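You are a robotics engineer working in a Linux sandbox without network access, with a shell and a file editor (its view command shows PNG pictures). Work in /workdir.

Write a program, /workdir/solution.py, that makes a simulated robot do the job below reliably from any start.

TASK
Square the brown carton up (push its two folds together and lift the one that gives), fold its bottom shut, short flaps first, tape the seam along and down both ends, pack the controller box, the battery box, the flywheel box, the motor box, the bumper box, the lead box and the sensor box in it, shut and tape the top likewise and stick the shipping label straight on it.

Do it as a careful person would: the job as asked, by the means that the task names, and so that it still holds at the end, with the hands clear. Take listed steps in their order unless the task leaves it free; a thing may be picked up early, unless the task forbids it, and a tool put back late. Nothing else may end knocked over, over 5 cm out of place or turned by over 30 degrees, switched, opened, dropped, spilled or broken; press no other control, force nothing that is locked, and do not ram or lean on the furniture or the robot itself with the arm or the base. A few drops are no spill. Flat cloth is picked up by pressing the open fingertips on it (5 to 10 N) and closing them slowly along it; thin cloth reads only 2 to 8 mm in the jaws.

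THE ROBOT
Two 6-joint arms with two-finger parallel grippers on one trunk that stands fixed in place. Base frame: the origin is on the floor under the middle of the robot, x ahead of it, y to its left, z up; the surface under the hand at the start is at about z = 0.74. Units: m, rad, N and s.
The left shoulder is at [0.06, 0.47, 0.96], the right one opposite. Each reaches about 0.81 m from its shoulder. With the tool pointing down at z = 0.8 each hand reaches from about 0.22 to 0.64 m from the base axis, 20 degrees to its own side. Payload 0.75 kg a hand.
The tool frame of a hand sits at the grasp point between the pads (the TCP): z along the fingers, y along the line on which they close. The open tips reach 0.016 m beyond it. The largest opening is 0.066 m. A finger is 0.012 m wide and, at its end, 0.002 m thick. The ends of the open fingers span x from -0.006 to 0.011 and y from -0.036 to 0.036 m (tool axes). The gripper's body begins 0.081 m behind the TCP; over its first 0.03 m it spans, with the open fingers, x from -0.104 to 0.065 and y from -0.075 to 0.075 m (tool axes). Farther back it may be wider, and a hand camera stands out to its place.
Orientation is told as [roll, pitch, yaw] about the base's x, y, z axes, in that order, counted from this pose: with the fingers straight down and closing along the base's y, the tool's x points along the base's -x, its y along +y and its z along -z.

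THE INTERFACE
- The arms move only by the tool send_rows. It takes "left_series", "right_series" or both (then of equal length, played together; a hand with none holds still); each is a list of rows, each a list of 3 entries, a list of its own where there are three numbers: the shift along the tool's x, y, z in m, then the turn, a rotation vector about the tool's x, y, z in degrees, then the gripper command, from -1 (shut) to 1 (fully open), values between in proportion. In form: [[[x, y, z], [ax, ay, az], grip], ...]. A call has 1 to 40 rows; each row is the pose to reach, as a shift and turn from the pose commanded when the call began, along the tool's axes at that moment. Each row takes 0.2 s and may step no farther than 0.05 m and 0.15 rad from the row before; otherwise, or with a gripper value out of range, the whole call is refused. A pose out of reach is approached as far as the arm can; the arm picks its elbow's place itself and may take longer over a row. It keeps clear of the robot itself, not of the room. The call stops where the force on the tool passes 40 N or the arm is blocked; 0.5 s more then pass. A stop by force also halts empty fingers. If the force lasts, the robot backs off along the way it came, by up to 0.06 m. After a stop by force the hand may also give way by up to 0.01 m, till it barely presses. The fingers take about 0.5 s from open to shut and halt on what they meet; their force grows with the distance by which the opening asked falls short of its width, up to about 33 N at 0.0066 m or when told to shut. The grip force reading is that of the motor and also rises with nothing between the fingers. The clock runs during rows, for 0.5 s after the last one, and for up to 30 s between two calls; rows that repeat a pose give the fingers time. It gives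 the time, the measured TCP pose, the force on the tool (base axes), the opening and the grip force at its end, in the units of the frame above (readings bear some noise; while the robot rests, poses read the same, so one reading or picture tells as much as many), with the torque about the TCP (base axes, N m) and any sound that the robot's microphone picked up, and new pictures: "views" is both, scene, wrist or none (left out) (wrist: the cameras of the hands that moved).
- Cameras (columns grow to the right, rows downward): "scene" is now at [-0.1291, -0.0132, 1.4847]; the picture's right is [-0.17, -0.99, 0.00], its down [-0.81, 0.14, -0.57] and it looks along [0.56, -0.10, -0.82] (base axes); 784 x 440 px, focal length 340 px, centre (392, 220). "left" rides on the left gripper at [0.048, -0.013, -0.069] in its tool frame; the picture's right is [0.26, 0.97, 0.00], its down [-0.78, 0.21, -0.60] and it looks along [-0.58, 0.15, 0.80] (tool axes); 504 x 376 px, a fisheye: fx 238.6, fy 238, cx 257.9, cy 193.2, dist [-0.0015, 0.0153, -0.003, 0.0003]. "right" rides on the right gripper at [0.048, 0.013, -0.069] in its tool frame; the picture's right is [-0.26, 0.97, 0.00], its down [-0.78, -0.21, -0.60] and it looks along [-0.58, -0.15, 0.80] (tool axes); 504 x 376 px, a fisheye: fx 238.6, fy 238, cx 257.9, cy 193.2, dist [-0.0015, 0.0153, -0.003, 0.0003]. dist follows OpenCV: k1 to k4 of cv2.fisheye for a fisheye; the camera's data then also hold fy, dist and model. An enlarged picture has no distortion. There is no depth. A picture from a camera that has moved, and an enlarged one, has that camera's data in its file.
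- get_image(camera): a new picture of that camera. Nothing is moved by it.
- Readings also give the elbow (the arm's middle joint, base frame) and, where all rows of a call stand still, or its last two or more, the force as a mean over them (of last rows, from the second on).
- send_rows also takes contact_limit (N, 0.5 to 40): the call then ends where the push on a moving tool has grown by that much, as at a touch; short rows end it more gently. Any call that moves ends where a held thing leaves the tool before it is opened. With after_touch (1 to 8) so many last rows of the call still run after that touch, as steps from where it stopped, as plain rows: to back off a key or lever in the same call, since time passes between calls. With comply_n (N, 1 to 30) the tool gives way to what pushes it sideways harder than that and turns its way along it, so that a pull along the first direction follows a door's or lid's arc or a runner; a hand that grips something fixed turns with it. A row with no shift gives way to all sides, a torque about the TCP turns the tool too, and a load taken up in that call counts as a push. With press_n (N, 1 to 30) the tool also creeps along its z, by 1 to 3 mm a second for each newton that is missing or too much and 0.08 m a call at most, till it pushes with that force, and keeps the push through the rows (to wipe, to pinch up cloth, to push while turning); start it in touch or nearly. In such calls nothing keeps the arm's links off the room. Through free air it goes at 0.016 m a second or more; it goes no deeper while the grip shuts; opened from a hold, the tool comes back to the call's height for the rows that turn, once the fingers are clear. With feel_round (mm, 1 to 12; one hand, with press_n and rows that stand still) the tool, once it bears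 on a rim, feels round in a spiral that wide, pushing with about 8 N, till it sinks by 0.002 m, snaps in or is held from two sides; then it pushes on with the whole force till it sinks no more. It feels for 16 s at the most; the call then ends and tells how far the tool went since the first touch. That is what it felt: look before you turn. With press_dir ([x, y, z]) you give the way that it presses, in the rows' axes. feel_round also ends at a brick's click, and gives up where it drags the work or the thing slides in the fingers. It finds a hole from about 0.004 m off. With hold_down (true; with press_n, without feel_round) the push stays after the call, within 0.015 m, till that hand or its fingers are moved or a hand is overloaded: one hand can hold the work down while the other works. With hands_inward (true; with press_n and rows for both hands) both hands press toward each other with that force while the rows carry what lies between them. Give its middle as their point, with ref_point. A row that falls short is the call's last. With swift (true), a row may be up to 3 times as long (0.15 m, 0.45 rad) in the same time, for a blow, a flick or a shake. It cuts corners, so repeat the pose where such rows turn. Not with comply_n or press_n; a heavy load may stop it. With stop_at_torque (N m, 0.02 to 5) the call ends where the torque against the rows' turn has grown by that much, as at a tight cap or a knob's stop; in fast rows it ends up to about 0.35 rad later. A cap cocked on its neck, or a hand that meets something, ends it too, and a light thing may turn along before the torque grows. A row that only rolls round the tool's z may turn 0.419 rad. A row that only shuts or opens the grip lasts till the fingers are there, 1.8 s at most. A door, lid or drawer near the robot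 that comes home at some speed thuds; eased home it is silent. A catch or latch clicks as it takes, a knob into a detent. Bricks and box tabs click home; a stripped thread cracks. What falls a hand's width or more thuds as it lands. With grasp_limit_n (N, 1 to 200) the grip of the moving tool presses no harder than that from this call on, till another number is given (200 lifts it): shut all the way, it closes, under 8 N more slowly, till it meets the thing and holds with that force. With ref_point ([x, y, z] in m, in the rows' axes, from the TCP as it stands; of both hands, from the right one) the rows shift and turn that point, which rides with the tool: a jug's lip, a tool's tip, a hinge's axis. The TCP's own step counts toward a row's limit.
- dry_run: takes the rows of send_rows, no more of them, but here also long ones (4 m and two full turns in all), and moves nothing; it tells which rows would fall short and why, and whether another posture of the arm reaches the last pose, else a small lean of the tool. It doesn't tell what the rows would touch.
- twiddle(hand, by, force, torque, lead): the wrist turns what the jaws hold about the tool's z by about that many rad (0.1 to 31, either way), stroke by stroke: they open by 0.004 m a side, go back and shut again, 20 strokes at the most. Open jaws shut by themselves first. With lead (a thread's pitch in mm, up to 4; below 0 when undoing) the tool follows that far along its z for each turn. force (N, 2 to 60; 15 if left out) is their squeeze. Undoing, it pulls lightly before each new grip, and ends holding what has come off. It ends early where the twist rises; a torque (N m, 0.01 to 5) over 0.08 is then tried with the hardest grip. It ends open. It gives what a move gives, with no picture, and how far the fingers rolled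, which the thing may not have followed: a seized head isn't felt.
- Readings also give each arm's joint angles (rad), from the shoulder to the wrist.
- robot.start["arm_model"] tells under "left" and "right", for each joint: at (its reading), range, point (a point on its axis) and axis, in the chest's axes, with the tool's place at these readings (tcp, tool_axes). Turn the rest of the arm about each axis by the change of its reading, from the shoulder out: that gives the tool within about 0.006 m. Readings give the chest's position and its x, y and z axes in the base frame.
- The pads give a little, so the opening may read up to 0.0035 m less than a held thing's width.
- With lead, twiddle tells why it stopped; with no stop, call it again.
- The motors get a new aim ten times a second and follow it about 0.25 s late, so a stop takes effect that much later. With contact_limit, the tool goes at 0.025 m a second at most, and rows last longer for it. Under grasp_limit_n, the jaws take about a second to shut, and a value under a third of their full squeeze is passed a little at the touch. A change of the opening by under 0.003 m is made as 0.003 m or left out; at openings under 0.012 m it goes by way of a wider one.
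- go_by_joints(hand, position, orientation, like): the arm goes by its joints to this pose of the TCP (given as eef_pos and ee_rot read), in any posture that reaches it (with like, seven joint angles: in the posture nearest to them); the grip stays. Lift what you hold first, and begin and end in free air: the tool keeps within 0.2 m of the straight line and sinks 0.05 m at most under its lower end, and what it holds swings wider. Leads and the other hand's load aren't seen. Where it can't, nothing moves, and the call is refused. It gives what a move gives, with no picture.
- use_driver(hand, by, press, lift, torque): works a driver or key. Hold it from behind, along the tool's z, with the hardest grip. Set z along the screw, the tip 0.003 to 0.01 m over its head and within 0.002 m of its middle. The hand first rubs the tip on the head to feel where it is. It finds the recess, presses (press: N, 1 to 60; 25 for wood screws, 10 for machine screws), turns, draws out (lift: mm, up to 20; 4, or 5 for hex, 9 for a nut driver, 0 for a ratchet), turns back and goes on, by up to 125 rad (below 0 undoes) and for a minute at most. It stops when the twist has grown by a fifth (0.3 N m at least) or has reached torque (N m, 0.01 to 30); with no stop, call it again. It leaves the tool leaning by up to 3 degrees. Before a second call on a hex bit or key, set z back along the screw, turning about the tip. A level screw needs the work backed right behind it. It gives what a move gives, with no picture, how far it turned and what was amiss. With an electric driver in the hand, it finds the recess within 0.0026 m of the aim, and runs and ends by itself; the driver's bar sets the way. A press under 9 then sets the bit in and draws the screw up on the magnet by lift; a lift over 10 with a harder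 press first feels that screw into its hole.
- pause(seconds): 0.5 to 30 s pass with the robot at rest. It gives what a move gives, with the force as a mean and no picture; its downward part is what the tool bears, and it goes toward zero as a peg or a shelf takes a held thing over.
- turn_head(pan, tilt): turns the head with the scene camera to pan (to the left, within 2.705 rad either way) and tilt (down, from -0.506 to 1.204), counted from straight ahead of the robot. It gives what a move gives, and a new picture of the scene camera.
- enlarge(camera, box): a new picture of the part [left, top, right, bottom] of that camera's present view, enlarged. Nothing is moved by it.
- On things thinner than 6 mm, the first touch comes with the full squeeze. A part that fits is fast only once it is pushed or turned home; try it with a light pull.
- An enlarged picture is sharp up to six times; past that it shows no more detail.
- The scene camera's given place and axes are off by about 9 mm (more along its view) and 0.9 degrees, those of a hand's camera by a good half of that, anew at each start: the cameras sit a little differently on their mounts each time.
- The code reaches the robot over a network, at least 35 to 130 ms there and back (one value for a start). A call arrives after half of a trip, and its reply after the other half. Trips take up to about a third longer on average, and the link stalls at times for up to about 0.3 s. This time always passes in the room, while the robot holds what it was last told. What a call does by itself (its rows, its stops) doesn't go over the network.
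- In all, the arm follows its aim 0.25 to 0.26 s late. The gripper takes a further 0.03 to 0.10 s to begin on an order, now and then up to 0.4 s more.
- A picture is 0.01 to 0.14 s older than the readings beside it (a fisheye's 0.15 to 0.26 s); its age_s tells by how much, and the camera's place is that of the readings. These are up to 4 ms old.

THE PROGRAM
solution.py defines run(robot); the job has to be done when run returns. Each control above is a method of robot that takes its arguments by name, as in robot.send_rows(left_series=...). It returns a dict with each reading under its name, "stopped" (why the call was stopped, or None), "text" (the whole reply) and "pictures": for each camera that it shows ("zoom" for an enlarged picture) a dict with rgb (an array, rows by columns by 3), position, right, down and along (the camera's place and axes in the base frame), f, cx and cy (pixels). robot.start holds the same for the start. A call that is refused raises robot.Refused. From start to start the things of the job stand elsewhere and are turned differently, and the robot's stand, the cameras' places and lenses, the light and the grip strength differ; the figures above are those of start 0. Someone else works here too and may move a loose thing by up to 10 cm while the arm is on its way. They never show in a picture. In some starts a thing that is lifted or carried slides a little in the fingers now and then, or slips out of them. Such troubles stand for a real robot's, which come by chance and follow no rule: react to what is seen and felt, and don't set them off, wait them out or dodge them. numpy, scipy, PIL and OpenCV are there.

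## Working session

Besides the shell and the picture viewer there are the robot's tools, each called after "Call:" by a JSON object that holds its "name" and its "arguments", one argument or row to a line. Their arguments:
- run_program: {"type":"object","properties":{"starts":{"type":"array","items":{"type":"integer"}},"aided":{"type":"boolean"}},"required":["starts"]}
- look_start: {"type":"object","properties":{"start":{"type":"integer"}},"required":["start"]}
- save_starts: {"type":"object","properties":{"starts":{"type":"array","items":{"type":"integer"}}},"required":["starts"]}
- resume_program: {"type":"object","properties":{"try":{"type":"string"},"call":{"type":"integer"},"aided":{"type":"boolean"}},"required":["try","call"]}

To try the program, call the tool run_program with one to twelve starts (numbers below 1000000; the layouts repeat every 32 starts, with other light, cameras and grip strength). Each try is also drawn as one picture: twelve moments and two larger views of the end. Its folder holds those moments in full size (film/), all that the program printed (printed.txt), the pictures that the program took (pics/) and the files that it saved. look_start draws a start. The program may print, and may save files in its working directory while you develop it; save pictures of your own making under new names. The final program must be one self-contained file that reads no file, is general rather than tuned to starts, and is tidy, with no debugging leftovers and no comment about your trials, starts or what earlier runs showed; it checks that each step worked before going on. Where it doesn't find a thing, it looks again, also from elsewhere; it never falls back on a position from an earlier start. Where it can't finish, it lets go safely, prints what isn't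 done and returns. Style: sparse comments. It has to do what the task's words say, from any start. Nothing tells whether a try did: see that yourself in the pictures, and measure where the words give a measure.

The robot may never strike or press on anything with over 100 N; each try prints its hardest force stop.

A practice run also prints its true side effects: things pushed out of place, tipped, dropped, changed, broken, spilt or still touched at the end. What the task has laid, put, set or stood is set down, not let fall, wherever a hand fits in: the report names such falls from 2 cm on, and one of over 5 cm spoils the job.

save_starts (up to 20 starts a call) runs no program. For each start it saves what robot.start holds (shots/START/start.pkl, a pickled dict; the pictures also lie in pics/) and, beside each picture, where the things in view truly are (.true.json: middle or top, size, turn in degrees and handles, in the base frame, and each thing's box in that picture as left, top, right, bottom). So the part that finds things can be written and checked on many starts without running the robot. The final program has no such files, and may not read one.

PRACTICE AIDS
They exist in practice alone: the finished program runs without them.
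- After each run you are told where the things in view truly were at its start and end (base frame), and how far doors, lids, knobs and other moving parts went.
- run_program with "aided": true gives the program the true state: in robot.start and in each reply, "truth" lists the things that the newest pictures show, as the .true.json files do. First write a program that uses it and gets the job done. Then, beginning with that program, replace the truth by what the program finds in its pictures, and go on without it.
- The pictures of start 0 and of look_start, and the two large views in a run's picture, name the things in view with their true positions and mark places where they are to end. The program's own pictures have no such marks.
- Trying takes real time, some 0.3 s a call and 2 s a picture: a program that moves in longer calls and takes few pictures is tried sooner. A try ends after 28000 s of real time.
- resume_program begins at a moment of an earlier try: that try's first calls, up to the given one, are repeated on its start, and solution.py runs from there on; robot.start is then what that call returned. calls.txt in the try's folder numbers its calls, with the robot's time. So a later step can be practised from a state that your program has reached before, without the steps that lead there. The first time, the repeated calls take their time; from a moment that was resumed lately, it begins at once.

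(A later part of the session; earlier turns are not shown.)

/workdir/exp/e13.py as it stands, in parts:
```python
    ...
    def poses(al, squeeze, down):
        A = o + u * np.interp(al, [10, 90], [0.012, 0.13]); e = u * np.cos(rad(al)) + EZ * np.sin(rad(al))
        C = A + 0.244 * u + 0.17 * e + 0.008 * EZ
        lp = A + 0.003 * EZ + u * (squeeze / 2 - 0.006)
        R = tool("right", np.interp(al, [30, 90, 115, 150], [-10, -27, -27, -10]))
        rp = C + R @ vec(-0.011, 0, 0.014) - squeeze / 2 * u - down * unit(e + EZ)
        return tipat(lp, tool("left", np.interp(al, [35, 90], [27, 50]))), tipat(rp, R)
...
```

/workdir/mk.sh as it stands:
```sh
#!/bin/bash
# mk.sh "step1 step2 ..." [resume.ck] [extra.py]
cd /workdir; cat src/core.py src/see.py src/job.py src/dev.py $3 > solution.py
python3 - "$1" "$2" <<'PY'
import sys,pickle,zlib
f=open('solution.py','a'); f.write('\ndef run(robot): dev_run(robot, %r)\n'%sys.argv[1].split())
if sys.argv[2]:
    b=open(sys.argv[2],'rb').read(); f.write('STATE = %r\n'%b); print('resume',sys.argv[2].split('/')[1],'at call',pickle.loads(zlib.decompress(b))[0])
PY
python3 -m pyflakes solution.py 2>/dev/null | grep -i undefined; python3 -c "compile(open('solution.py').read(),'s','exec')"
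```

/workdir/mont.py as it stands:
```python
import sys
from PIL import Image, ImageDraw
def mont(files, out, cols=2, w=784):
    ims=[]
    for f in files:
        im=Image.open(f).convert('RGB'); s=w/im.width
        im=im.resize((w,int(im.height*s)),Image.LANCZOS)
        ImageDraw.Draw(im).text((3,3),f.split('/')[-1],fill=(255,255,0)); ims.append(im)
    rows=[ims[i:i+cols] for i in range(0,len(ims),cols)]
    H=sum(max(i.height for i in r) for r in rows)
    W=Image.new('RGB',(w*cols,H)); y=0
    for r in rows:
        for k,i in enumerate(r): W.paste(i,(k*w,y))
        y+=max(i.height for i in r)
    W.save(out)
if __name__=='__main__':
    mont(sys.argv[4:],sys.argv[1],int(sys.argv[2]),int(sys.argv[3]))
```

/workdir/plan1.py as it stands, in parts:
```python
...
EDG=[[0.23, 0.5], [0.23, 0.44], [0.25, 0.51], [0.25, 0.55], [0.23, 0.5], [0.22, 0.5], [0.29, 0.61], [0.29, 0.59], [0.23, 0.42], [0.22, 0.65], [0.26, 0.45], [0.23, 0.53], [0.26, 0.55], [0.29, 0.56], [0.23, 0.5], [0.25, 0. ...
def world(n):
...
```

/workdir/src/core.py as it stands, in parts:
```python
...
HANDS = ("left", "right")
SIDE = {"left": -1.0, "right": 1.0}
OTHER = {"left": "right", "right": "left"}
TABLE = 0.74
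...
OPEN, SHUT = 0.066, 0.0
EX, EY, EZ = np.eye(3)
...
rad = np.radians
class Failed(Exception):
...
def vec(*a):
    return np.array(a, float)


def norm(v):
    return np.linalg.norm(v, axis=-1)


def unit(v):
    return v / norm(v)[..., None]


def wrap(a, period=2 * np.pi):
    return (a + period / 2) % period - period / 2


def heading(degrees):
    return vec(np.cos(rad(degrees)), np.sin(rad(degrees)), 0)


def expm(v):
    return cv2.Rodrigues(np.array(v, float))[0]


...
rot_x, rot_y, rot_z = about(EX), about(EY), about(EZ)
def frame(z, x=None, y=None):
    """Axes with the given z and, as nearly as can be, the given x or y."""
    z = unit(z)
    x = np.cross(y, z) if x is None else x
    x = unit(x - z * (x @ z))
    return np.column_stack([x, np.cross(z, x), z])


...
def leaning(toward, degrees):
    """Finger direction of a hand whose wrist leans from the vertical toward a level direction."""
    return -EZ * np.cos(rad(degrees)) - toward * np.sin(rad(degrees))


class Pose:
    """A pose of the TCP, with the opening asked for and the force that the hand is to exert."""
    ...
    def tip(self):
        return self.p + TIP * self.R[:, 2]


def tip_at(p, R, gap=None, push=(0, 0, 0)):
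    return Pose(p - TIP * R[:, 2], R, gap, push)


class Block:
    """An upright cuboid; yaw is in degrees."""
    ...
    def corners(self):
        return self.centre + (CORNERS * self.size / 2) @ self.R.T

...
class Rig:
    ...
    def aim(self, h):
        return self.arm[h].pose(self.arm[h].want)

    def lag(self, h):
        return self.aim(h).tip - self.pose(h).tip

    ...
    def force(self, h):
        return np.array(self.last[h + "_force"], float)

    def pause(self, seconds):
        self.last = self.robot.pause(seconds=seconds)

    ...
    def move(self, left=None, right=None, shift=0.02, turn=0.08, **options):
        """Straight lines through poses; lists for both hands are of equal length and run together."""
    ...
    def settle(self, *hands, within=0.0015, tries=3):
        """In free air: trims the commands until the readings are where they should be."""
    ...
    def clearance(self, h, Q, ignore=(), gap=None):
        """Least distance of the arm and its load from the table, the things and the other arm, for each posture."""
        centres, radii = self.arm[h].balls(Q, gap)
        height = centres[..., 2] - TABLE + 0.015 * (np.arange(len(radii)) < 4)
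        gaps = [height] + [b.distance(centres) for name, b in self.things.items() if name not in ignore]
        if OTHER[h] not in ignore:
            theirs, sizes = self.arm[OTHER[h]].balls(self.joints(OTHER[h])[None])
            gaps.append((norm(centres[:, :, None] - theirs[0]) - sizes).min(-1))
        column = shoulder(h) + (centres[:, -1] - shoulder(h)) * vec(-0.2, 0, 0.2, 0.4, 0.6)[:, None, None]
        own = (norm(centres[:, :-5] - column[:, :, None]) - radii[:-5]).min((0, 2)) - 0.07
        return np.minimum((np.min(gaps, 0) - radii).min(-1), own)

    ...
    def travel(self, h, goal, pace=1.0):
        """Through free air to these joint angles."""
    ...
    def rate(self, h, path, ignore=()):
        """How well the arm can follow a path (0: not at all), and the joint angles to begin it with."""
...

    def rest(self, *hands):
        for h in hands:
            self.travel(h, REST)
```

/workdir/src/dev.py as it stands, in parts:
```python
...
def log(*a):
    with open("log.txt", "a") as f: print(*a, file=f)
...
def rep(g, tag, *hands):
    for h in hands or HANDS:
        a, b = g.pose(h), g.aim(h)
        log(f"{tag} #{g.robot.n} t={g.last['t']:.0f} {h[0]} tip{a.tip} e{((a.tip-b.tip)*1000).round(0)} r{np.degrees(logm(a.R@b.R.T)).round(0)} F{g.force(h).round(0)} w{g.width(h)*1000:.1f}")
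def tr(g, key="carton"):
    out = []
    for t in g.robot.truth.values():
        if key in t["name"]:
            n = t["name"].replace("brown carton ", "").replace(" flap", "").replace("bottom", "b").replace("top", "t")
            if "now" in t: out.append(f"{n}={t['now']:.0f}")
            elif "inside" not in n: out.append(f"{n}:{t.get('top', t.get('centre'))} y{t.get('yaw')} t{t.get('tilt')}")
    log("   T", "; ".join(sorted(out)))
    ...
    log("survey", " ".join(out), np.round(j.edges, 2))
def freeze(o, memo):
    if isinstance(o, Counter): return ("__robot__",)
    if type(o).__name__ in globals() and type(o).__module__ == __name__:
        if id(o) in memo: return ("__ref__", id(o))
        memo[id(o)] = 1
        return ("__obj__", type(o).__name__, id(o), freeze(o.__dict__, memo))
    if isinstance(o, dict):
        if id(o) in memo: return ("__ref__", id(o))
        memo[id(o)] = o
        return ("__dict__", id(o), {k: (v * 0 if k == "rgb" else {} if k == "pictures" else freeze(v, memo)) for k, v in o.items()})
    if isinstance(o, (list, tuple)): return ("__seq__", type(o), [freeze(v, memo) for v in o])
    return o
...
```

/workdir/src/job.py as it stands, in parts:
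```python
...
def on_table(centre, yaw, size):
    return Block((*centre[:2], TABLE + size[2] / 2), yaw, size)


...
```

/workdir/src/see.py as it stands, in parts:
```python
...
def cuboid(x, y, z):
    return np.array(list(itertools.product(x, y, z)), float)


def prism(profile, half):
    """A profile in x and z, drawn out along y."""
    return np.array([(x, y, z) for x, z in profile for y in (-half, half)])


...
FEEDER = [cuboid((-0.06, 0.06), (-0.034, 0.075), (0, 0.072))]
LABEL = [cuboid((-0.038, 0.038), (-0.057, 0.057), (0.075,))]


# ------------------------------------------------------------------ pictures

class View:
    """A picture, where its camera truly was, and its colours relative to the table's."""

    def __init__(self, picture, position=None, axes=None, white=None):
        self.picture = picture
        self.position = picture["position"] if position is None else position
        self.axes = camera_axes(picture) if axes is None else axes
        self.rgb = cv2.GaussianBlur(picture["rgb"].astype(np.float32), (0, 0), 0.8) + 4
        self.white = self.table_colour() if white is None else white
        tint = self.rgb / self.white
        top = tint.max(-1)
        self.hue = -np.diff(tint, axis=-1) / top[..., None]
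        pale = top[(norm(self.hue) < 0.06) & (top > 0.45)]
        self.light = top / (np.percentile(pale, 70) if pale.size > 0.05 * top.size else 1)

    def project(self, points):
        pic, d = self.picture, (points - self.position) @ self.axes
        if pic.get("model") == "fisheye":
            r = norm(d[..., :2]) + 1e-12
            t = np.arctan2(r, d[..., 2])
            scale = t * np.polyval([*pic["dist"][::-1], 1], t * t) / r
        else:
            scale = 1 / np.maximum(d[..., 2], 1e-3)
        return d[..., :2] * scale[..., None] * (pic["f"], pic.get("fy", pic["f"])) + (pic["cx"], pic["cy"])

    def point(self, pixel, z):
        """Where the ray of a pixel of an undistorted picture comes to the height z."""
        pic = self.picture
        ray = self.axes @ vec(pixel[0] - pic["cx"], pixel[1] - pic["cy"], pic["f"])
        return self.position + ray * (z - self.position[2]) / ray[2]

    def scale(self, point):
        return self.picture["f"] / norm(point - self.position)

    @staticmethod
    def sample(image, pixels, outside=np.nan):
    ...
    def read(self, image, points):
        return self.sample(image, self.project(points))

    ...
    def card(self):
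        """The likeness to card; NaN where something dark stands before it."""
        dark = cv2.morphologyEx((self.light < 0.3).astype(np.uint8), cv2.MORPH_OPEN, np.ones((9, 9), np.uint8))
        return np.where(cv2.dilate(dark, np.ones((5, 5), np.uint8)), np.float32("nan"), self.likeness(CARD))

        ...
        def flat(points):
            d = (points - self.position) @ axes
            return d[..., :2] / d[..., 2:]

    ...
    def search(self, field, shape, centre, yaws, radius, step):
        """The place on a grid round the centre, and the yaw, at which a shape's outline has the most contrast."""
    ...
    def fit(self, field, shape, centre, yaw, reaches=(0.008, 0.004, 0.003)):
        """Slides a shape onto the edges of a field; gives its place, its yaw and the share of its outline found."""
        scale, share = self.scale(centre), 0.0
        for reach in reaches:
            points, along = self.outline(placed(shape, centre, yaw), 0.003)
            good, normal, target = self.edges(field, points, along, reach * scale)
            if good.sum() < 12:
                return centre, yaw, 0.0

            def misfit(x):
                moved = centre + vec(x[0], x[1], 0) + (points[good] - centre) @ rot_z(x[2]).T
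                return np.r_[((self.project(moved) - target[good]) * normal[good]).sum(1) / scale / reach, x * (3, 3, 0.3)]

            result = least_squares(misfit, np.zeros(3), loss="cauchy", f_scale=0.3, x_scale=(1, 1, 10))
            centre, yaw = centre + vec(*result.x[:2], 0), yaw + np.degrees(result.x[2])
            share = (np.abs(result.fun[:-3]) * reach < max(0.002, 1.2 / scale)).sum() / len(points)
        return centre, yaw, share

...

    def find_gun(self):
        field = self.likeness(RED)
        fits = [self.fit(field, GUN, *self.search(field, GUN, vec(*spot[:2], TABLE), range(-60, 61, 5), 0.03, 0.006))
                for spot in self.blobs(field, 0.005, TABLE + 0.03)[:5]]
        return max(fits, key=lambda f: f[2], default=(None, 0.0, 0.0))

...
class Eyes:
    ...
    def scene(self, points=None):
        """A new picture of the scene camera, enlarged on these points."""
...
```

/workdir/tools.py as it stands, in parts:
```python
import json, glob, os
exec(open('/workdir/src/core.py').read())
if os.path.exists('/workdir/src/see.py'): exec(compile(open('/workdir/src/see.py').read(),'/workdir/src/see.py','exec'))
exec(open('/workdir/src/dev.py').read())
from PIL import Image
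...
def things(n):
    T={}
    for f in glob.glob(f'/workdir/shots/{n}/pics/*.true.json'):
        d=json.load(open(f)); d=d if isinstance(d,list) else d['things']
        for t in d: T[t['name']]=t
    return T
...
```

```bash
cd /workdir && for e in e29 e30 e31 e32; do echo "#### $e"; cat exp/$e.py; done; grep -n -A4 -E '^(PHI|GT|GP|def gunpose|ROLLER)' old/dev1.py | head -30
```

```text
#### e29
def yaw(g):
    c0, c1, a0, a1 = vec(0.391, -0.077, 0.9905), vec(0.39, -0.12, 0.9905), 83, 140
    def pinch(t, up=0.0, grip=-1):
        a = a0 + (a1 - a0) * t; c = c0 + (c1 - c0) * t
        lean = rad(20 * (1 - t))
        return (c + 0.088 * dirs(a + 90) + up * EZ, frame(-EZ * np.cos(lean) + dirs(a) * np.sin(lean), y=dirs(a + 90)), grip)
    lp, lR = g.aim("left"); g.move(left=(lp + vec(-0.05, 0.12, 0.03), lR))
    rp, rR = g.aim("right"); g.move(right=(rp + vec(0, 0, 0.04), rR, 0.3))
    P = [pinch(0, 0.05, 0.3), pinch(0, 0, 0.3)]; Q = [pinch(t, 0.002) for t in np.linspace(0, 1, 13)]
    enter(g, right=P + Q); g.move(right=P[1], shift=0.01); g.settle("right"); g.hold(3, right=-1); rep(g, "pinch", "right")
    g.move(right=Q, shift=0.008, turn=0.04); rep(g, "end", "right")
    g.hold(3, right=0.3); g.move(right=pinch(1, 0.07, 0.3)); tr(g.last); ck(g, "yawed")
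def run(robot):
    g = rig0(robot); robot = g.robot; yaw(g)
    t = dirs(140); w = dirs(230); c = vec(0.39, -0.12, 0.927)
    def hand(h, th, r=0.062, out=0.0):
        o = SIDE[h] * w; th_ = rad(th)
        e = EZ * np.cos(th_) - o * np.sin(th_); n = o * np.cos(th_) + EZ * np.sin(th_)
        lean = rad(np.interp(th, [0, 90], [55, 48] if h == "left" else [50, 35]))
        frm = dirs(np.interp(th, [0, 90], [85, 100])) if h == "left" else o
        return tipat(c + 0.0865 * o + r * e + (0.005 + out) * n + t * (0.07 if h == "left" else 0.02), frame(-EZ * np.cos(lean) - frm * np.sin(lean), x=frm), -1 if h == "left" else 0.3)
    def both(L, **k): return {h: [hand(h, t, **k) for t in L] for h in HANDS}
    def hold(up, s=0.07):
        o = dirs(125); lean = rad(45)
        return tipat(c + s * t + (0.004 + up) * EZ, frame(-EZ * np.cos(lean) - o * np.sin(lean), x=o), 1)
    g.hold(left=-1)
    enter(g, **{h: [hand(h, 0, r=0.14, out=0.04)] + [hand(h, t) for t in range(0, 100, 10)] + ([hold(0)] if h == "left" else []) for h in HANDS})
    g.move(**both([0], out=0.025)); g.settle(*HANDS); snap(g)
    g.move(**both(range(0, 61, 10)), shift=0.008); rep(g, "60"); snap(g)
    if g.last["stopped"]: return
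    g.move(**both([70, 80, 90, 100]), shift=0.008); rep(g, "100"); snap(g)
    g.last = robot.pause(seconds=8)
    g.move(left=[hand("left", 85), hold(0.010)], shift=0.008); snap(g)
    g.move(left=hold(-0.016), shift=0.004); rep(g, "hold"); snap(g)
    g.move(right=[hand("right", 80), hand("right", 45, r=0.12, out=0.03)]); rep(g, "off"); snap(g)
    G = rot_z(rad(-13)); o = vec(0.367, -0.428, 0.769)
    R = G @ GT; p = o + G @ GP
    g.hold(right=1); goto(g, right=(p + 0.2 * EZ, R))
    g.move(right=(p + 0.04 * EZ, R)); g.settle("right")
    g.move(right=(p, R), shift=0.01); g.settle("right")
    g.hold(3, right=-1)
    g.move(right=(p + 0.27 * EZ, R), shift=0.02); rep(g, "gun"); snap(g, key="tape"); ck(g, "gun")
    A = c - 0.124 * t
    enter(g, right=[gunpose(A - 0.05 * t + 0.0 * EZ, t, rad(135)), gunpose(A - 0.012 * t - 0.05 * EZ, t, rad(140)), gunpose(A + 0.02 * EZ, t, rad(120)), gunpose(c + 0.1 * t + 0.02 * EZ, t, rad(110))])
    g.settle("right"); rep(g, "ready"); snap(g, w=200, key="tape"); parts(g); ck(g, "ready")
#### e30
def run(robot):
    g = rig0(robot); robot = g.robot
    t = dirs(143); c = vec(0.405, -0.125, 0.931)
    def look(s): snap(g, c + s * t, 70, "brown carton wall")
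    lp, lR = g.aim("left"); g.move(left=(lp - 0.025 * EZ, lR), shift=0.004); rep(g, "press", "left"); tr(g.last)
    at, go = stroker(g, c, t)
    go((-0.165, -0.055, 135), (-0.14, -0.055, 137), shift=0.005)
    go((-0.125, -0.055, 137), (-0.112, -0.055, 137)); rep(g, "wall"); tr(g.last)
    go(*[(-0.112, z, 137) for z in (-0.04, -0.025, -0.01)]); rep(g, "wall"); tr(g.last); look(-0.12)
    go((-0.115, 0.008, 132), (-0.105, 0.012, 125), (-0.09, 0.004, 115), (-0.05, 0.002, 110), (-0.02, 0.002, 110)); look(-0.08); ck(g, "mid")
    g.move(left=[(lp + 0.05 * EZ, lR), (lp + 0.12 * EZ + vec(-0.03, 0.25, 0), lR)]); tr(g.last)
    go((0.02, 0.002, 110), (0.06, 0.002, 110), (0.1, 0.002, 110), (0.115, 0.002, 110)); look(0); ck(g, "top")
    go((0.13, 0.05, 110), (0.15, 0.13, 110), shift=0.01); look(0); tr(g.last); ck(g, "strip1")
#### e31
def run(robot):
    g = rig0(robot); robot = g.robot
    t = dirs(143); c = vec(0.405, -0.125, 0.931); w = dirs(233)
    def look(s): snap(g, c + s * t, 70, "brown carton wall")
    g.arm["right"].trim[:] = 0
    at, go = stroker(g, c, t)
    go((-0.11, 0.03, 110), shift=0.01); go((-0.11, 0.002, 110), (-0.07, 0.002, 105), (-0.03, 0.002, 100)); look(-0.05)
    def side(up):
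        o = dirs(80); lean = rad(45)
        return tipat(c + 0.0 * t - 0.062 * w + up * EZ, frame(-EZ * np.cos(lean) - o * np.sin(lean), x=o), -1)
    lp, lR = g.pose("left"); g.move(left=[(lp + 0.02 * EZ, lR), side(0.02), side(0)], shift=0.01); g.move(left=side(-0.04), shift=0.004); rep(g, "side", "left")
    go((-0.03, 0.045, 95)); A = g.arm["right"]
    qb = A.solutions(at(-0.03, 0.045, 55))[0]; log(np.degrees(A.want).round(0), np.degrees(qb).round(0))
    ck(g, "before")
    swivel(g, qb, GT.T @ (ROLLER - GP)); rep(g, "swivelled", "right"); look(0)
    go((-0.04, 0.002, 55), (0.0, 0.002, 50), (0.05, 0.002, 45), (0.10, 0.002, 38), (0.118, 0.002, 35)); look(0.08); ck(g, "end")
    go((0.135, 0.002, 33), (0.142, -0.008, 30), (0.138, -0.018, 26), (0.125, -0.018, 22)); look(0.12)
    go((0.112, -0.018, 20), (0.10, -0.018, 20), (0.10, -0.035, 20), (0.10, -0.05, 20), (0.10, -0.06, 20)); look(0.12); tr(g.last); ck(g, "down")
    go((0.16, -0.05, 30), (0.17, 0.02, 35), (0.17, 0.10, 35), shift=0.01); look(0.12)
#### e32
def run(robot):
    g = rig0(robot); robot = g.robot
    t = dirs(143); c = vec(0.405, -0.125, 0.931)
    at, go = stroker(g, c, t)
    go((0.16, -0.05, 30), (0.17, 0.02, 35), (0.17, 0.12, 45), shift=0.015)
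    lp, lR = g.pose("left"); g.move(left=[(lp + 0.05 * EZ, lR), (lp + vec(0, 0.25, 0.12), lR)])
    G = rot_z(rad(-13)); o = vec(0.367, -0.428, 0.769); R = G @ GT; p = o + G @ GP
    go((0.05, 0.12, 50), shift=0.02)
    goto(g, right=(p + 0.3 * EZ, R)); g.move(right=(p + 0.04 * EZ, R)); g.settle("right"); rep(g, "over", "right"); snap(g, o, key="tape")
    g.move(right=(p - 0.002 * EZ, R), shift=0.005); rep(g, "down", "right"); g.hold(3, right=1); g.move(right=(p + 0.25 * EZ, R)); snap(g, o, key="tape"); ck(g, "gunback")
    flip(g, vec(0.405, -0.125, 0), 143, vec(0.375, -0.03, 0), 122)
def flip(g, c0, a0, c1, a1):
    mid, am = vec(0.39, -0.05, 0), 112
    def hand(h, c, a, z, turn, k, gap, sgn, way):
        t = dirs(a); Q = expm(t * rad(turn) * way); inward = SIDE[h] * t
        y = Q @ np.cross(EZ, t); up = Q @ EZ
        return tipat(c + z * EZ - inward * (0.124 + gap), frame(inward * np.cos(rad(k)) - up * np.sin(rad(k)), y=sgn * y), 1)
    def path(h, sgn, way):
        H = lambda *a: hand(h, *a, sgn, way); sq = -0.014
        return [[H(c0, a0, 0.96, 0, 45, 0.05)], [H(c0, a0, 0.845, 0, 38, 0.025)], [H(c0, a0, 0.845, 0, 38, sq)],
                [H(c0, a0, 0.88, 0, 38, sq), H(c0, a0, 0.92, 0, 38, sq)] + [H(c0 + (mid - c0) * k, a0 + (am - a0) * k, 0.92, 0, 38, sq) for k in (0.25, 0.5, 0.75, 1)],
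                [H(mid, am, 0.92, a, 38 * np.cos(rad(a)), sq) for a in range(10, 91, 10)], [H(mid, am, 0.92, a, 38 * np.cos(rad(a)), sq) for a in range(100, 181, 10)],
                [H(mid + (c1 - mid) * k, am + (a1 - am) * k, 0.92 - 0.07 * k, 180, -38, sq) for k in (0.5, 1)], [H(c1, a1, 0.82, 180, -38, sq)], [H(c1, a1, 0.825, 180, -38, 0.03), H(c1, a1, 0.96, 180, -45, 0.06)]]
    best = {}
    for way in (1, -1):
        for h in HANDS:
            for sgn in (1, -1):
                m, Q = plan(g, h, dense([p for s in path(h, sgn, way) for p in s]))
                if Q is not None: log(way, h, sgn, round(m, 2), np.degrees(np.array(Q).min(0)).round(0), np.degrees(np.array(Q).max(0)).round(0))
                if m > best.get((way, h), (-9,))[0]: best[way, h] = (m, sgn)
    way = max((1, -1), key=lambda w: min(best[w, h][0] for h in HANDS))
    S = {h: path(h, best[way, h][1], way) for h in HANDS}
    g.hold(left=1, right=1); enter(g, **{h: [p for s in S[h] for p in s] for h in HANDS})
    for i in range(1, 9):
        g.move(**{h: S[h][i] for h in HANDS}, shift=0.005 if i in (2, 7) else 0.015, turn=0.06)
        if i == 1: g.settle(*HANDS)
        rep(g, f"s{i}"); snap(g, key="carton inside" if i < 8 else "carton")
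    parts(g); ck(g, "upright")
67:PHI = rad(36)
68:GT = frame(vec(np.sin(PHI), 0, -np.cos(PHI)), x=-EX)
69:GP = vec(0.04, 0, -0.012) - 0.010 * GT[:, 2]
70:ROLLER = vec(0.229, -0.037, 0)
71:def gunpose(roller, t, psi):
72-    ug = -(t * np.cos(psi) + EZ * np.sin(psi)); wg = np.cross(EZ, t)
73-    G = np.column_stack([ug, np.cross(wg, ug), wg])
74-    return roller + G @ (GP - ROLLER), G @ GT
75-def heard(g):
```

```bash
cd /workdir && for r in 020 026 027 048 051 ; do ls runs/${r}_start0/pics/*zoom*.png | tr '\n' ' ' | sed 's#runs/[0-9]*_start0/pics/##g'; echo; done; python3 mont.py pics/m.png 3 520 $(ls runs/020_start0/pics/*zoom.png | tail -1) $(ls runs/026_start0/pics/*zoom.png | tail -1) $(ls runs/027_start0/pics/*zoom.png | tail -1) $(ls runs/048_start0/pics/*zoom.png | tail -3|head -1) $(ls runs/051_start0/pics/*zoom.png | tail -1) $(ls runs/051_start0/pics/*zoom.png | tail -4 | head -1)
```

```text
032_zoom.png 036_zoom.png 038_zoom.png 040_zoom.png 042_zoom.png 045_zoom.png 047_zoom.png 049_zoom.png 056_zoom.png 
078_zoom.png 080_zoom.png 082_zoom.png 085_zoom.png 092_zoom.png 094_zoom.png 
096_zoom.png 106_zoom.png 108_zoom.png 110_zoom.png 114_zoom.png 116_zoom.png 120_zoom.png 124_zoom.png 
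194_zoom.png 196_zoom.png 198_zoom.png 201_zoom.png 203_zoom.png 205_zoom.png 219_zoom.png 227_zoom.png 
247_zoom.png 253_zoom.png 258_zoom.png 265_zoom.png 270_zoom.png 276_zoom.png 281_zoom.png 
```

View /workdir/pics/m.png

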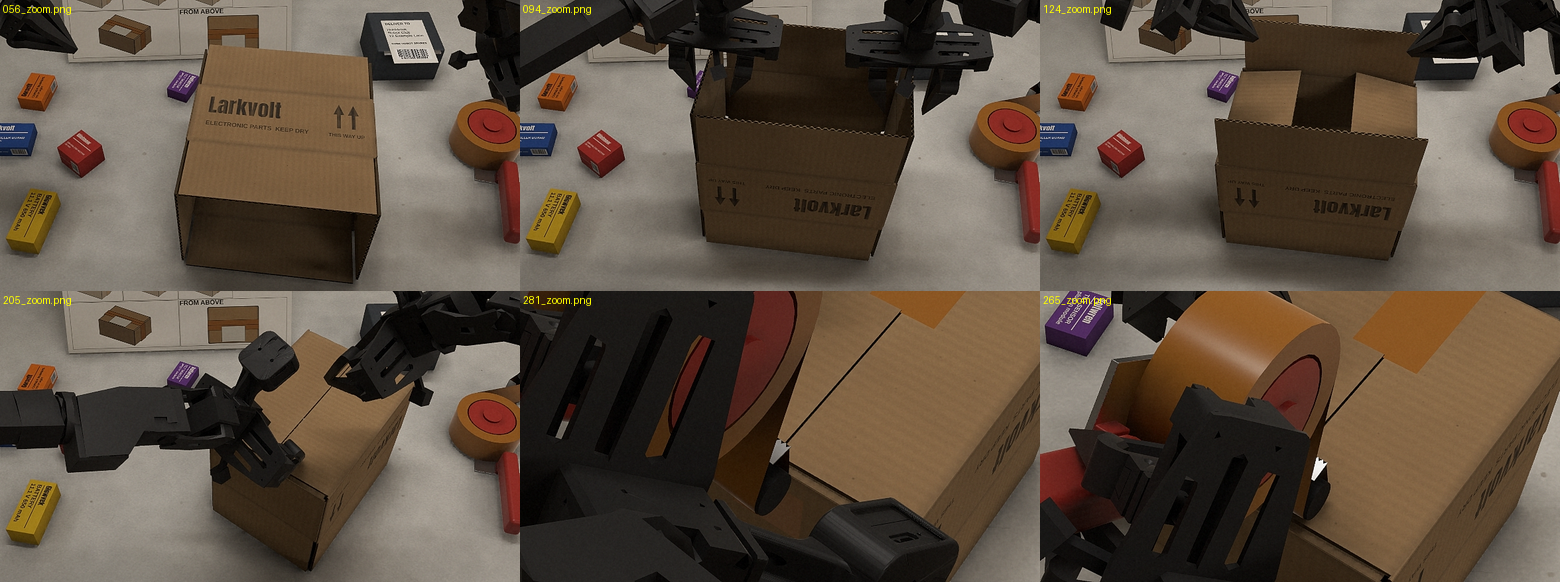

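```bash
cd /workdir && cat plan1.py | head -30; python3 - <<'E'
exec(open('tools.py').read())
for n in range(16):
    T=things(n); c=T.get('brown carton left wall') ; b=T.get('brown carton back wall'); g=T['red tape gun']; f=T['brown carton front bottom flap']
    print(n, 'back',b['centre'][:2] if b else None, 'yaw',f['yaw'],'gun',g['handles'][0][:2],g['yaw'],'label',T['shipping label']['centre'][:2],T['shipping label']['yaw'])
print(T['brown carton back wall'])
E
```

```text
# offline planning check of clear() with true positions
exec(open('tools.py').read()); exec(compile(open('src/job.py').read(),'src/job.py','exec'))
import types,time
log=lambda *a: None
EDG=[[0.23, 0.5], [0.23, 0.44], [0.25, 0.51], [0.25, 0.55], [0.23, 0.5], [0.22, 0.5], [0.29, 0.61], [0.29, 0.59], [0.23, 0.42], [0.22, 0.65], [0.26, 0.45], [0.23, 0.53], [0.26, 0.55], [0.29, 0.56], [0.23, 0.5], [0.25, 0.55]]
def world(n):
    T=things(n); j=Job(types.SimpleNamespace(start=pickle.load(open(f'shots/{n}/start.pkl','rb')))); g=j.rig; g.last=dict(g.last)
    for h in HANDS: g.last[h+'_joint angles']=np.insert(REST,2,0); g.arm[h].lose(REST)
    g.rest=lambda *a: None; j.survey=lambda: None; j.edges=EDG[n]
    t=T['brown carton inside']; u=heading(t['yaw']); j.flat=(vec(*t['top'][:2],TABLE)+.085*u+.045*np.cross(EZ,u),t['yaw']); j.things['flat']=on_table(*j.flat,(.41,.273,.012))
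    for k in BOXES:
        if k+' box' in T: t=T[k+' box']; j.things[k]=Block(t['centre'],t['yaw'],t['size'])
        else: j.things[k]=on_table(vec(.6,-.1,0),30,BOXES[k][0])
    return j
if __name__=='__main__':
  ims=[]
  for n in range(16):
    j=world(n); out=[]; t0=time.time(); im=np.full((240,420,3),255,np.uint8)
    def poly(b,c,th=1): P=b.corners()[[0,2,6,4]]; cv2.polylines(im,[np.int32(np.c_[(.68-P[:,1])*400,(.75-P[:,0])*400])],True,c,th)
    for k in BOXES: poly(j.things[k],(180,180,180))
    j.take=lambda h,name,how,q: out.append(f'{name[:3]}{h[0]}{how}') or True
    j.put=lambda h,name,spot,*a: j.things.__setitem__(name,spot)
    try: j.clear()
    except Failed as e: out.append('FAIL')
    print(n,' '.join(out).replace(', ',','),round(time.time()-t0))
    for b in j.work_room(): poly(b,(200,150,80))
    for k in BOXES: poly(j.things[k],(0,0,255),2)
    poly(Block((j.edges[0]+.3,j.edges[1]-.64,0),0,(.6,1.28,0)),(0,150,0)); ims.append(im)
  sheet(ims,4,420)Traceback (most recent call last):
  File "<stdin>", line 3, in <module>
KeyError: 'red tape gun'
```

```bash
cd /workdir && python3 - <<'E'
exec(open('plan1.py').read().split("if __name__")[0])
for n in range(16):
    T=things(n); j=world(n); g=T.get('red tape gun'); l=T.get('shipping label')
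    print(n, j.flat[0][:2].round(2),j.flat[1],'gun',g and (np.round(g['handles'][0][:2],2),g['yaw']),'label',l and (np.round(l['centre'][:2],2),l['yaw']), EDG[n])
E
```

```text
0 [ 0.4  -0.11] -94.0 gun None label (array([ 0.68, -0.33]), -88.0) [0.23, 0.5]
1 [ 0.42 -0.19] -90.0 gun None label (array([ 0.67, -0.39]), -104.0) [0.23, 0.44]
2 [ 0.37 -0.15] -92.0 gun None label (array([ 0.68, -0.37]), -58.0) [0.25, 0.51]
3 [ 0.49 -0.14] -92.0 gun None label (array([ 0.67, -0.29]), -66.0) [0.25, 0.55]
4 [ 0.38 -0.18] -99.0 gun None label (array([ 0.7, -0.3]), -105.0) [0.23, 0.5]
5 [ 0.44 -0.11] -93.0 gun None label (array([ 0.65, -0.38]), -88.0) [0.22, 0.5]
6 [ 0.43 -0.07] -97.0 gun None label (array([ 0.72, -0.29]), -95.0) [0.29, 0.61]
7 [ 0.47 -0.04] -90.0 gun None label (array([ 0.72, -0.24]), -90.0) [0.29, 0.59]
8 [ 0.39 -0.2 ] -72.0 gun None label (array([ 0.75, -0.35]), -96.0) [0.23, 0.42]
9 [0.33 0.08] -85.0 gun None label (array([ 0.71, -0.19]), -83.0) [0.22, 0.65]
10 [ 0.35 -0.18] -88.0 gun None label (array([ 0.71, -0.42]), -99.0) [0.26, 0.45]
11 [ 0.42 -0.09] -90.0 gun None label (array([ 0.67, -0.29]), -90.0) [0.23, 0.53]
12 [ 0.35 -0.1 ] -89.0 gun None label (array([ 0.67, -0.26]), -90.0) [0.26, 0.55]
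13 [ 0.41 -0.1 ] -92.0 gun None label (array([ 0.74, -0.26]), -118.0) [0.29, 0.56]
14 [ 0.36 -0.15] -82.0 gun None label (array([ 0.73, -0.3 ]), -80.0) [0.23, 0.5]
15 [ 0.42 -0.09] -90.0 gun None label (array([ 0.67, -0.29]), -90.0) [0.25, 0.55]
```

```bash
cd /workdir
python3 - <<'E'
import re
s=open('src/see.py').read()
s=s.replace('''LABEL = [cuboid((-0.038, 0.038), (-0.057, 0.057), (0.075,))]
''','''LABEL = [cuboid((-0.038, 0.038), (-0.057, 0.057), (0.075,))]
ON_FLAPS, UPRIGHT = 0.187, 0.105  # height of the upper hinges over the table
LEFT, NEAR, RIGHT, FAR = SIDES = (0, 90, 180, 270)  # the carton's walls, as turns from its axis


def tube(shear):
    """The carton on its front wall, its end walls raised by that angle."""
    up, out = vec(np.cos(rad(shear)), np.sin(rad(shear))), vec(np.sin(rad(shear)), -np.cos(rad(shear)))
    inner = [(vec(x, 0.004) + k * 0.17 * up, np.sign(x), 2 * k - 1) for x in (-0.12, 0.12) for k in (0, 1)]
    return [prism([p + 0.004 * n for p, end, layer in inner for n in (end * out, vec(0, layer))], 0.135)]


class Carton:
    """The standing carton: its middle on the table, its long axis, its rim's height and its upper flaps' angles."""

    def __init__(self, centre, axis, rim, angles=(0, 0, 0, 0)):
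        self.centre, self.axis, self.rim, self.angles = vec(*centre[:2], TABLE), axis, rim, angles

    def out(self, side):
        return heading(self.axis + side)

    def at(self, along=0.0, near=0.0, up=0.0):
        return self.centre + along * self.out(LEFT) + near * self.out(NEAR) + (self.rim + up) * EZ

    def on_flap(self, side, angle, reach=0.062, off=0.0):
        """A point over the outer face of a flap that is folded in by that angle."""
        out, c, s = self.out(side), np.cos(rad(angle)), np.sin(rad(angle))
        hinge = self.at() + (0.085 * out if side % 180 else 0.12 * out - 0.004 * EZ)
        return hinge + reach * (c * EZ - s * out) + (0.004 + off) * (c * out + s * EZ)

    def shape(self, angles):
        own = Carton((0, 0), 0, self.rim - TABLE)
        return [cuboid((-0.124, 0.124), (-0.089, 0.089), (0, self.rim))] + [
            np.array([own.on_flap(side, angle, reach, off) + k * (0.116 if side % 180 else 0.081) * own.out(side + 90)
                      for reach, off, k in cuboid((0, 0.086), (-0.004, 0), (-1, 1))]) for side, angle in zip(SIDES, angles)]

    def block(self):
        height = self.rim + max(0.004, 0.086 * np.cos(rad(min(self.angles))))
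        return Block(self.centre + height / 2 * EZ, self.axis, (0.248, 0.178, height))
''')
s=s.replace('''        dark = cv2.morphologyEx((self.light < 0.3).astype(np.uint8), cv2.MORPH_OPEN, np.ones((9, 9), np.uint8))
''','''        dark = (self.light < 0.3) & (norm(self.hue) < 0.15)
        dark = cv2.morphologyEx(dark.astype(np.uint8), cv2.MORPH_OPEN, np.ones((9, 9), np.uint8))
''')
s=s.replace('''            share = (np.abs(result.fun[:-3]) * reach < max(0.002, 1.2 / scale)).sum() / len(points)
''','''            visible = max(np.isfinite(self.read(field, points)).sum(), 0.6 * len(points))
            share = (np.abs(result.fun[:-3]) * reach < max(0.002, 1.2 / scale)).sum() / visible
''')
s=s.replace('''    def find_gun(self):''','''    def find_card(self, build, options, centre, yaw):
        """The option whose shape fits the card best, near a place or else farther off: (option, centre, yaw, share)."""
        field, best = self.card(), (None, centre, yaw, 0.0)
        for wide in (False, True):
            for option in options:
                shape = build(option)
                guess = self.search(field, shape, centre, yaw + np.arange(-40, 41, 10), 0.144, 0.016) if wide else (centre, yaw)
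                guess = self.search(field, shape, guess[0], guess[1] + np.arange(-8, 9, 4), 0.024, 0.006)
                best = max(best, (option, *self.fit(field, shape, *guess, reaches=(0.008, 0.004))), key=lambda b: b[3])
            if best[3] > 0.45:
                break
        return best

    def find_gun(self):''')
open('src/see.py','w').write(s)
s=open('src/core.py').read()
s=s.replace('''    def rest(self, *hands):''','''    def agree(self, build, shared, own=((),), cost=None, ignore=()):
        """For each hand, the arguments of its path and its first joint angles: one shared option, and one of its own."""
        best, plans = 0.0, None
        for common in shared:
            rated = {}
            for h in HANDS:
                tried = [(*self.rate(h, build(h, *common, *option), (*ignore, OTHER[h])), (*common, *option)) for option in own]
                tried = [(score - (cost(*option) if cost else 0), option, q) for score, q, option in tried if score]
                if not tried:
                    break
                rated[h] = max(tried, key=lambda t: t[0])
            scores = [r[0] for r in rated.values()]
            if len(rated) == 2 and sum(scores) + min(scores) > best:
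                best, plans = sum(scores) + min(scores), {h: r[1:] for h, r in rated.items()}
        if plans is None:
            raise Failed("the two hands find no posture for their work")
        log("agree", round(best / 3, 2), {h: p[0] for h, p in plans.items()})  #D
        return {h: p[0] for h, p in plans.items()}, {h: p[1] for h, p in plans.items()}

    def both(self, build, **options):
        return self.move(build("left"), build("right"), **options)

    def enter(self, goals, gap):
        self.grip(**{h: gap for h in goals})
        for h in sorted(goals, key=lambda h: -self.clearance(h, goals[h][None])[0]):
            self.travel(h, goals[h])

    def rest(self, *hands):''')
open('src/core.py','w').write(s)
E
cat > src/paths.py <<'E'


# ------------------------------------------------------------------ where the hands go on the carton

def leant(toward, degrees, twist=0):
    """Tool axes with the wrist and the tool's x leaning toward a level direction."""
    return frame(leaning(toward, degrees), x=toward) @ rot_z(rad(twist))


def at_fold(h, fold, u, squeeze, lift=0.0, up=0.0):
    """A shut hand at its fold of the flat carton; `fold` is the left one."""
    if h == "left":
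        return tip_at(fold + (squeeze / 2 - 0.004) * u + up * EZ, leant(-u, 27), SHUT)
    return tip_at(fold + (0.42 - squeeze / 2) * u + (0.002 + lift + up) * EZ, leant(-u, 10), SHUT)


def at_corner(h, foot, u, shear):
    """The left hand behind the tube's foot, the right one over its raised corner."""
    squeeze = np.interp(shear, (25, 60, 90, 100), (0.016, 0.008, 0.008, 0))
    if h == "left":
        return tip_at(foot + 0.003 * EZ + (squeeze / 2 - 0.006) * u, leant(-u, np.interp(shear, (35, 90), (27, 50))), SHUT)
    up = u * np.cos(rad(shear)) + EZ * np.sin(rad(shear))
    R = leant(-u, np.interp(shear, (30, 90, 115), (10, 27, 38)))
    down = np.interp(shear, (70, 97), (0, 0.012)) * unit(up + EZ)
    return tip_at(foot + (0.244 - squeeze / 2) * u + 0.17 * up + 0.008 * EZ + R @ vec(-0.011, 0, 0.014) - down, R, SHUT)


def raising(h, fold, u, first, slide):
    """Poses that take the tube from one angle to square, while its foot slides."""
    shears = np.linspace(first, 90, 8)
    return [at_corner(h, fold + u * slide * (shear - first + 20) / (110 - first), u, shear) for shear in shears]


def standing_up(h, centre, yaw, shear, goal, pitch, flip):
    """Pinching the bottom's short flaps and setting the tube on end: approach, turn, and leaving."""
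    height = np.interp(pitch, (15, 45), (0.048, 0.02))
    start = centre + 0.089 * EZ + 0.085 / np.tan(rad(shear)) * heading(yaw)
    end = goal.centre + 0.1365 * EZ

    def pose(share, turn, rise, back=0.0, gap=SHUT):
        u = heading(yaw + share * wrap(goal.axis - yaw, 180))
        v = np.cross(EZ, u)
        grip = (SIDE[h] * 0.122 + height / np.tan(rad(shear))) * u - 0.112 * v + height * EZ
        dip = rad(pitch + turn * 0.85)
        R = frame(v * np.cos(dip) - EZ * np.sin(dip), y=flip * u)
        middle = vec(*(start + (end - start) * share)[:2], start[2] + rise)
        return Pose(middle + expm(-u * rad(turn)) @ grip - back * R[:, 2], R, gap)

    rises = (0.03, 0.06, 0.08, 0.095, 0.1, 0.1, 0.1, 0.1, 0.09, 0.08)
    turning = [pose(min(1, turn / 80) ** 1.5, turn, rise) for turn, rise in zip(range(0, 91, 10), rises)]
    return ([pose(0, 0, 0.01, 0.075, 0.055), pose(0, 0, 0, 0.05, 0.055), pose(0, 0, 0, 0, 0.055)],
            turning + [pose(1, 90, 0.065), pose(1, 90, 0.047)], [pose(1, 90, 0.05, 0.07, 0.045)])


def short_flap(h, carton, angle, steep=0, reach=0.062, off=0.001):
    side = LEFT if h == "left" else RIGHT
    lean = np.interp(angle, (0, 60, 90, 135), (50, 35, 25, 15)) + steep
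    return tip_at(carton.on_flap(side, angle, reach, off), leant(carton.out(side), lean, 180), SHUT)


def long_flap(h, carton, angle, skew, lean, reach=0.062, off=0.001):
    """The left hand on the far long flap, the right one on the near one."""
    side, along = (FAR, 0.07) if h == "left" else (NEAR, 0.02)
    R = leant(carton.out(side + skew + (h == "left") * angle / 6), lean + np.interp(angle, (0, 90), (8, 0)))
    return tip_at(carton.on_flap(side, angle, reach, off) + along * carton.out(LEFT), R, SHUT if h == "left" else 0.04)


def straddling(carton, up, force=0.0):
    """The open left hand with a finger on either long flap."""
    return tip_at(carton.at(0.07, 0, 0.008 + up), leant(carton.out(-15), 45), OPEN, -force * EZ)
E
cat > src/job2.py <<'E'

    # -------------------------------------------------------------- erecting the carton

    def see_tube(self, shears):
        """Looks at the lying carton; True if it is where it was."""
        centre, yaw, _ = self.tube
        view = self.eyes.scene(on_table(centre + 0.04 * heading(yaw), yaw, (0.56, 0.4, 0.2)).corners())
        shear, found, turned, share = view.find_card(tube, shears, centre, yaw)
        if len(shears) > 1 and shear > 2:
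            shear, found, turned, share = view.find_card(tube, shear + np.arange(-9, 10, 3), found, turned)
        cmp_tube(self.rig, found, turned, shear, share)  #D
        if share < 0.35:
            raise Failed("the carton is not to be seen")
        self.tube = found, turned, shear
        reach = 0.17 * np.cos(rad(shear))
        self.things["flat"] = on_table(found + reach / 2 * heading(turned), turned, (0.244 + abs(reach), 0.273, 0.008 + 0.17 * np.sin(rad(shear))))
        return norm(found - centre) < 0.006 and abs(turned - yaw) < 3

    def touch_table(self, poses):
        """Sets both hands down on the table; the heights at which they stop correct the arms' own."""
        rig = self.rig
        rig.both(lambda h: poses[h].moved(0.014 * EZ), shift=0.01)
        rig.settle(*HANDS)
        for h in HANDS:
            for depth in np.arange(-0.008, 0.02, 0.004):
                rig.move(**{h: poses[h].moved(-depth * EZ)}, shift=0.004)
                if rig.lag(h)[2] < -0.005:
                    error = rig.pose(h).tip[2] - 0.011 * abs(poses[h].R[2, 0]) - TABLE
                    log("touch", h, round(error * 1000, 1), rig.lag(h), rig.force(h))  #D
                    rig.arm[h].base = rig.arm[h].base - error * EZ
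                    break
        rig.both(lambda h: poses[h].moved(0.006 * EZ))

    def open_flat(self, fold, u):
        rig = self.rig
        self.touch_table({h: at_fold(h, fold, u, -0.022) for h in HANDS})
        rig.both(lambda h: [at_fold(h, fold, u, squeeze, lift) for squeeze, lift in ((-0.012, 0), (0.008, 0), (0.012, 0.022))], shift=0.004)
        shut = (rig.pose("right").tip - rig.pose("left").tip) @ u
        for squeeze in np.arange(0.018, 0.075, 0.006):
            moved = rig.both(lambda h: at_fold(h, fold, u, squeeze, 0.022), shift=0.004)
            apart = (rig.pose("right").tip - rig.pose("left").tip) @ u
            log(f"  squeeze {squeeze:.3f} apart {apart:.4f} F {rig.force('left') @ u:.0f} {rig.force('right') @ u:.0f} z {rig.pose('left').tip[2] - TABLE:.4f} {rig.pose('right').tip[2] - TABLE:.4f}", truth_of(rig, "left wall"))  #D
            if not moved or apart < min(shut, 0.42) - 0.014:
                return moved
        return False

    def square(self):
        """Pushes the folds together, raises the one that gives, and bends the tube past square so that it stays."""
        rig = self.rig
        self.tube = self.flat[0] - 0.085 * heading(self.flat[1]), self.flat[1], 2
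        for _ in range(6):
            self.see_tube((2, 20, 35, 50, 70, 90))
            centre, yaw, shear = self.tube
            if shear > 84:
                return
            u = heading(yaw)
            fold, first = centre - 0.12 * u, max(shear, 30)

            def path(h, slide):
                start = at_fold(h, fold, u, -0.022) if shear < 10 else at_corner(h, fold, u, shear).moved(SIDE[h] * 0.02 * u)
                bend = [at_corner(h, fold + slide * u, u, angle) for angle in range(100, 141, 10) if h == "right"]
                return [start.moved(0.05 * EZ), start.moved(0.004 * EZ)] + raising(h, fold, u, first, slide) + bend

            plans, goals = rig.agree(path, [(slide,) for slide in (0.07, 0.1, 0.13)], ignore=("flat", "table"),
                                     cost=lambda slide: abs((centre + slide * u)[1] + 0.08))
            paths, foot = {h: path(h, *plans[h]) for h in HANDS}, fold + plans["left"][0] * u
            rig.enter(goals, SHUT)
            if not self.see_tube((shear,)):
                continue
            if self.open_flat(fold, u) if shear < 10 else rig.both(lambda h: paths[h][1], shift=0.01):
                rig.both(lambda h: paths[h][2:10], shift=0.008)
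                tr(rig, "left wall")  #D
                rig.move(right=at_corner("right", foot, u, 97), shift=0.005)
                stop = rig.aim("left")
                rig.move(left=[stop.moved(0.002 * EZ - 0.03 * u), stop.moved(0.06 * EZ - 0.06 * u), stop.moved(0.2 * EZ - 0.16 * u)], shift=0.01)
                rig.move(right=paths["right"][10:], shift=0.008)
                rig.pause(8)
                tr(rig, "left wall"); rep(rig, "bent", "right")  #D
                rig.move(right=[at_corner("right", foot, u, angle).moved((0.008 + (130 - angle) * 0.0003) * EZ) for angle in range(130, 79, -10)], shift=0.01)
                self.tube = foot + 0.12 * u, yaw, 90
            rig.both(lambda h: [rig.pose(h).moved(SIDE[h] * 0.02 * u + up * EZ) for up in (0.01, 0.08)])
            self.things["flat"] = on_table(self.tube[0], yaw, (0.3, 0.273, 0.18 if self.tube[2] > 10 else 0.012))
            rig.rest(*HANDS)
        raise Failed("the carton will not stay square")
E
python3 - <<'E'
s=open('/workdir/src/core.py').read()
s=s.replace('''        gaps = [height] + [b.distance''','''        gaps = [height + ("table" in ignore)] + [b.distance''')
open('/workdir/src/core.py','w').write(s)
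s=open('/workdir/src/dev.py').read()
s=s.replace('''def freeze(''','''def truth_of(g, name, key="now"):
    t = g.robot.truth.get("brown carton " + name)
    return None if t is None else t.get(key)
def cmp_tube(g, centre, yaw, shear, share):
    t = g.robot.truth.get("brown carton inside"); e = ""
    if t:
        u = heading(t["yaw"]); e = ((centre - vec(*t["top"][:2], TABLE) - 0.045 * np.cross(EZ, u)) * 1000).round()[:2], round(yaw - t["yaw"]), truth_of(g, "left wall")
    log("   tube", centre[:2], round(yaw), "shear", shear, f"share {share:.2f} err", *e)
def freeze(''')
open('/workdir/src/dev.py','w').write(s)
s=open('/workdir/mk.sh').read()
s=s.replace('src/see.py src/job.py','src/see.py src/paths.py src/job.py src/job2.py')
open('/workdir/mk.sh','w').write(s)
s=open('/workdir/plan1.py').read()
s=s.replace("exec(compile(open('src/job.py').read(),'src/job.py','exec'))","exec(compile(open('src/paths.py').read(),'src/paths.py','exec')); exec(compile(open('src/job.py').read()+open('src/job2.py').read(),'job','exec'))")
open('/workdir/plan1.py','w').write(s)
E
./mk.sh "calibrate survey clear square" runs/058_start0/clear.ck
```

```text
resume 058_start0 at call 151
```

Call:
{"name": "resume_program", "arguments": {
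  "try": "058_start0",
  "call": 151,
  "aided": true
}}

```text
start 0: the program ran to its end; ended at 643 s after 195 calls; force stops 6, the hardest at 40 N; side effects: none; picture: runs/059_start0/film.png
truly, at the start (base frame, m): controller box middle [0.504, 0.351, 0.752], turned -90.0 degrees; brown carton inside top [0.357, -0.026, 0.828], turned -94.0 degrees; battery box middle [0.346, 0.275, 0.756], turned 169.0 degrees; flywheel box middle [0.573, -0.086, 0.75], turned 89.0 degrees; motor box middle [0.469, 0.225, 0.759], turned -131.0 degrees; bumper box middle [0.613, 0.326, 0.754], turned -10.0 degrees; lead box middle [0.589, -0.2, 0.753], turned 131.0 degrees; sensor box middle [0.63, 0.07, 0.751], turned 156.0 degrees; shipping label middle [0.682, -0.331, 0.815], turned -88.0 degrees; brown carton front bottom flap middle [0.308, -0.022, 0.742], turned to 0.0 degrees (shut 90.0, open 0.0); brown carton back bottom flap middle [0.295, -0.191, 0.752], turned to 0.0 degrees (shut 90.0, open 0.0); brown carton left bottom flap middle [0.315, 0.013, 0.749], turned to 0.0 degrees (shut 90.0, open 0.0); brown carton back wall middle [0.388, -0.199, 0.752], turned to 178.0 degrees (shut 90.0, open 0.0); brown carton left wall middle [0.404, 0.006, 0.749], turned to 2.0 degrees (shut 90.0, open 0.0); brown carton left top flap middle [0.494, -0.001, 0.749], turned to 0.0 degrees (shut 90.0, open 0.0); brown carton front top flap middle [0.495, -0.037, 0.742], turned to 0.0 degrees (shut 90.0, open 0.0)
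truly, at the end (base frame, m): brown carton middle [0.453, -0.023, 0.742], turned -100.0 degrees; controller box middle [0.504, 0.351, 0.752], turned -90.0 degrees; brown carton inside top [0.409, -0.016, 0.828], turned -100.0 degrees; battery box middle [0.346, 0.275, 0.756], turned 169.0 degrees; flywheel box middle [0.415, 0.418, 0.75], turned -90.0 degrees; motor box middle [0.324, 0.418, 0.759], turned 91.0 degrees; bumper box middle [0.613, 0.326, 0.754], turned -10.0 degrees; lead box middle [0.383, 0.343, 0.753], turned 180.0 degrees; sensor box middle [0.637, 0.07, 0.751], turned 161.0 degrees; shipping label middle [0.682, -0.331, 0.815], turned -88.0 degrees; red tape gun middle [0.462, -0.432, 0.769], turned -13.0 degrees
truly, parts that move: brown carton front bottom flap turns from 90 (shut) to 0 (open) degrees: 0 at the start, 0 to 0.1 on the way, 0.1 at the end; brown carton back bottom flap turns from 90 (shut) to 0 (open) degrees: 0 at the start, 0 to 0.3 on the way, 0.3 at the end; brown carton left bottom flap turns from 90 (shut) to 0 (open) degrees: 0 at the start, 0 to 0.2 on the way, 0.2 at the end; brown carton back wall turns from 90 (shut) to 0 (open) degrees: 178 at the start, 171.3 to 178 on the way, 178 at the end; brown carton left wall turns from 90 (shut) to 0 (open) degrees: 2 at the start, 2 to 8.7 on the way, 2 at the end; brown carton left top flap turns from 90 (shut) to 0 (open) degrees: 0 at the start, 0 to 0 on the way, 0 at the end; brown carton front top flap turns from 90 (shut) to 0 (open) degrees: 0 at the start, 0 to 0.3 on the way, 0.3 at the end; brown carton back top flap turns from 90 (shut) to 0 (open) degrees: 0 at the start, 0 to 0.2 on the way, 0.2 at the end
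```

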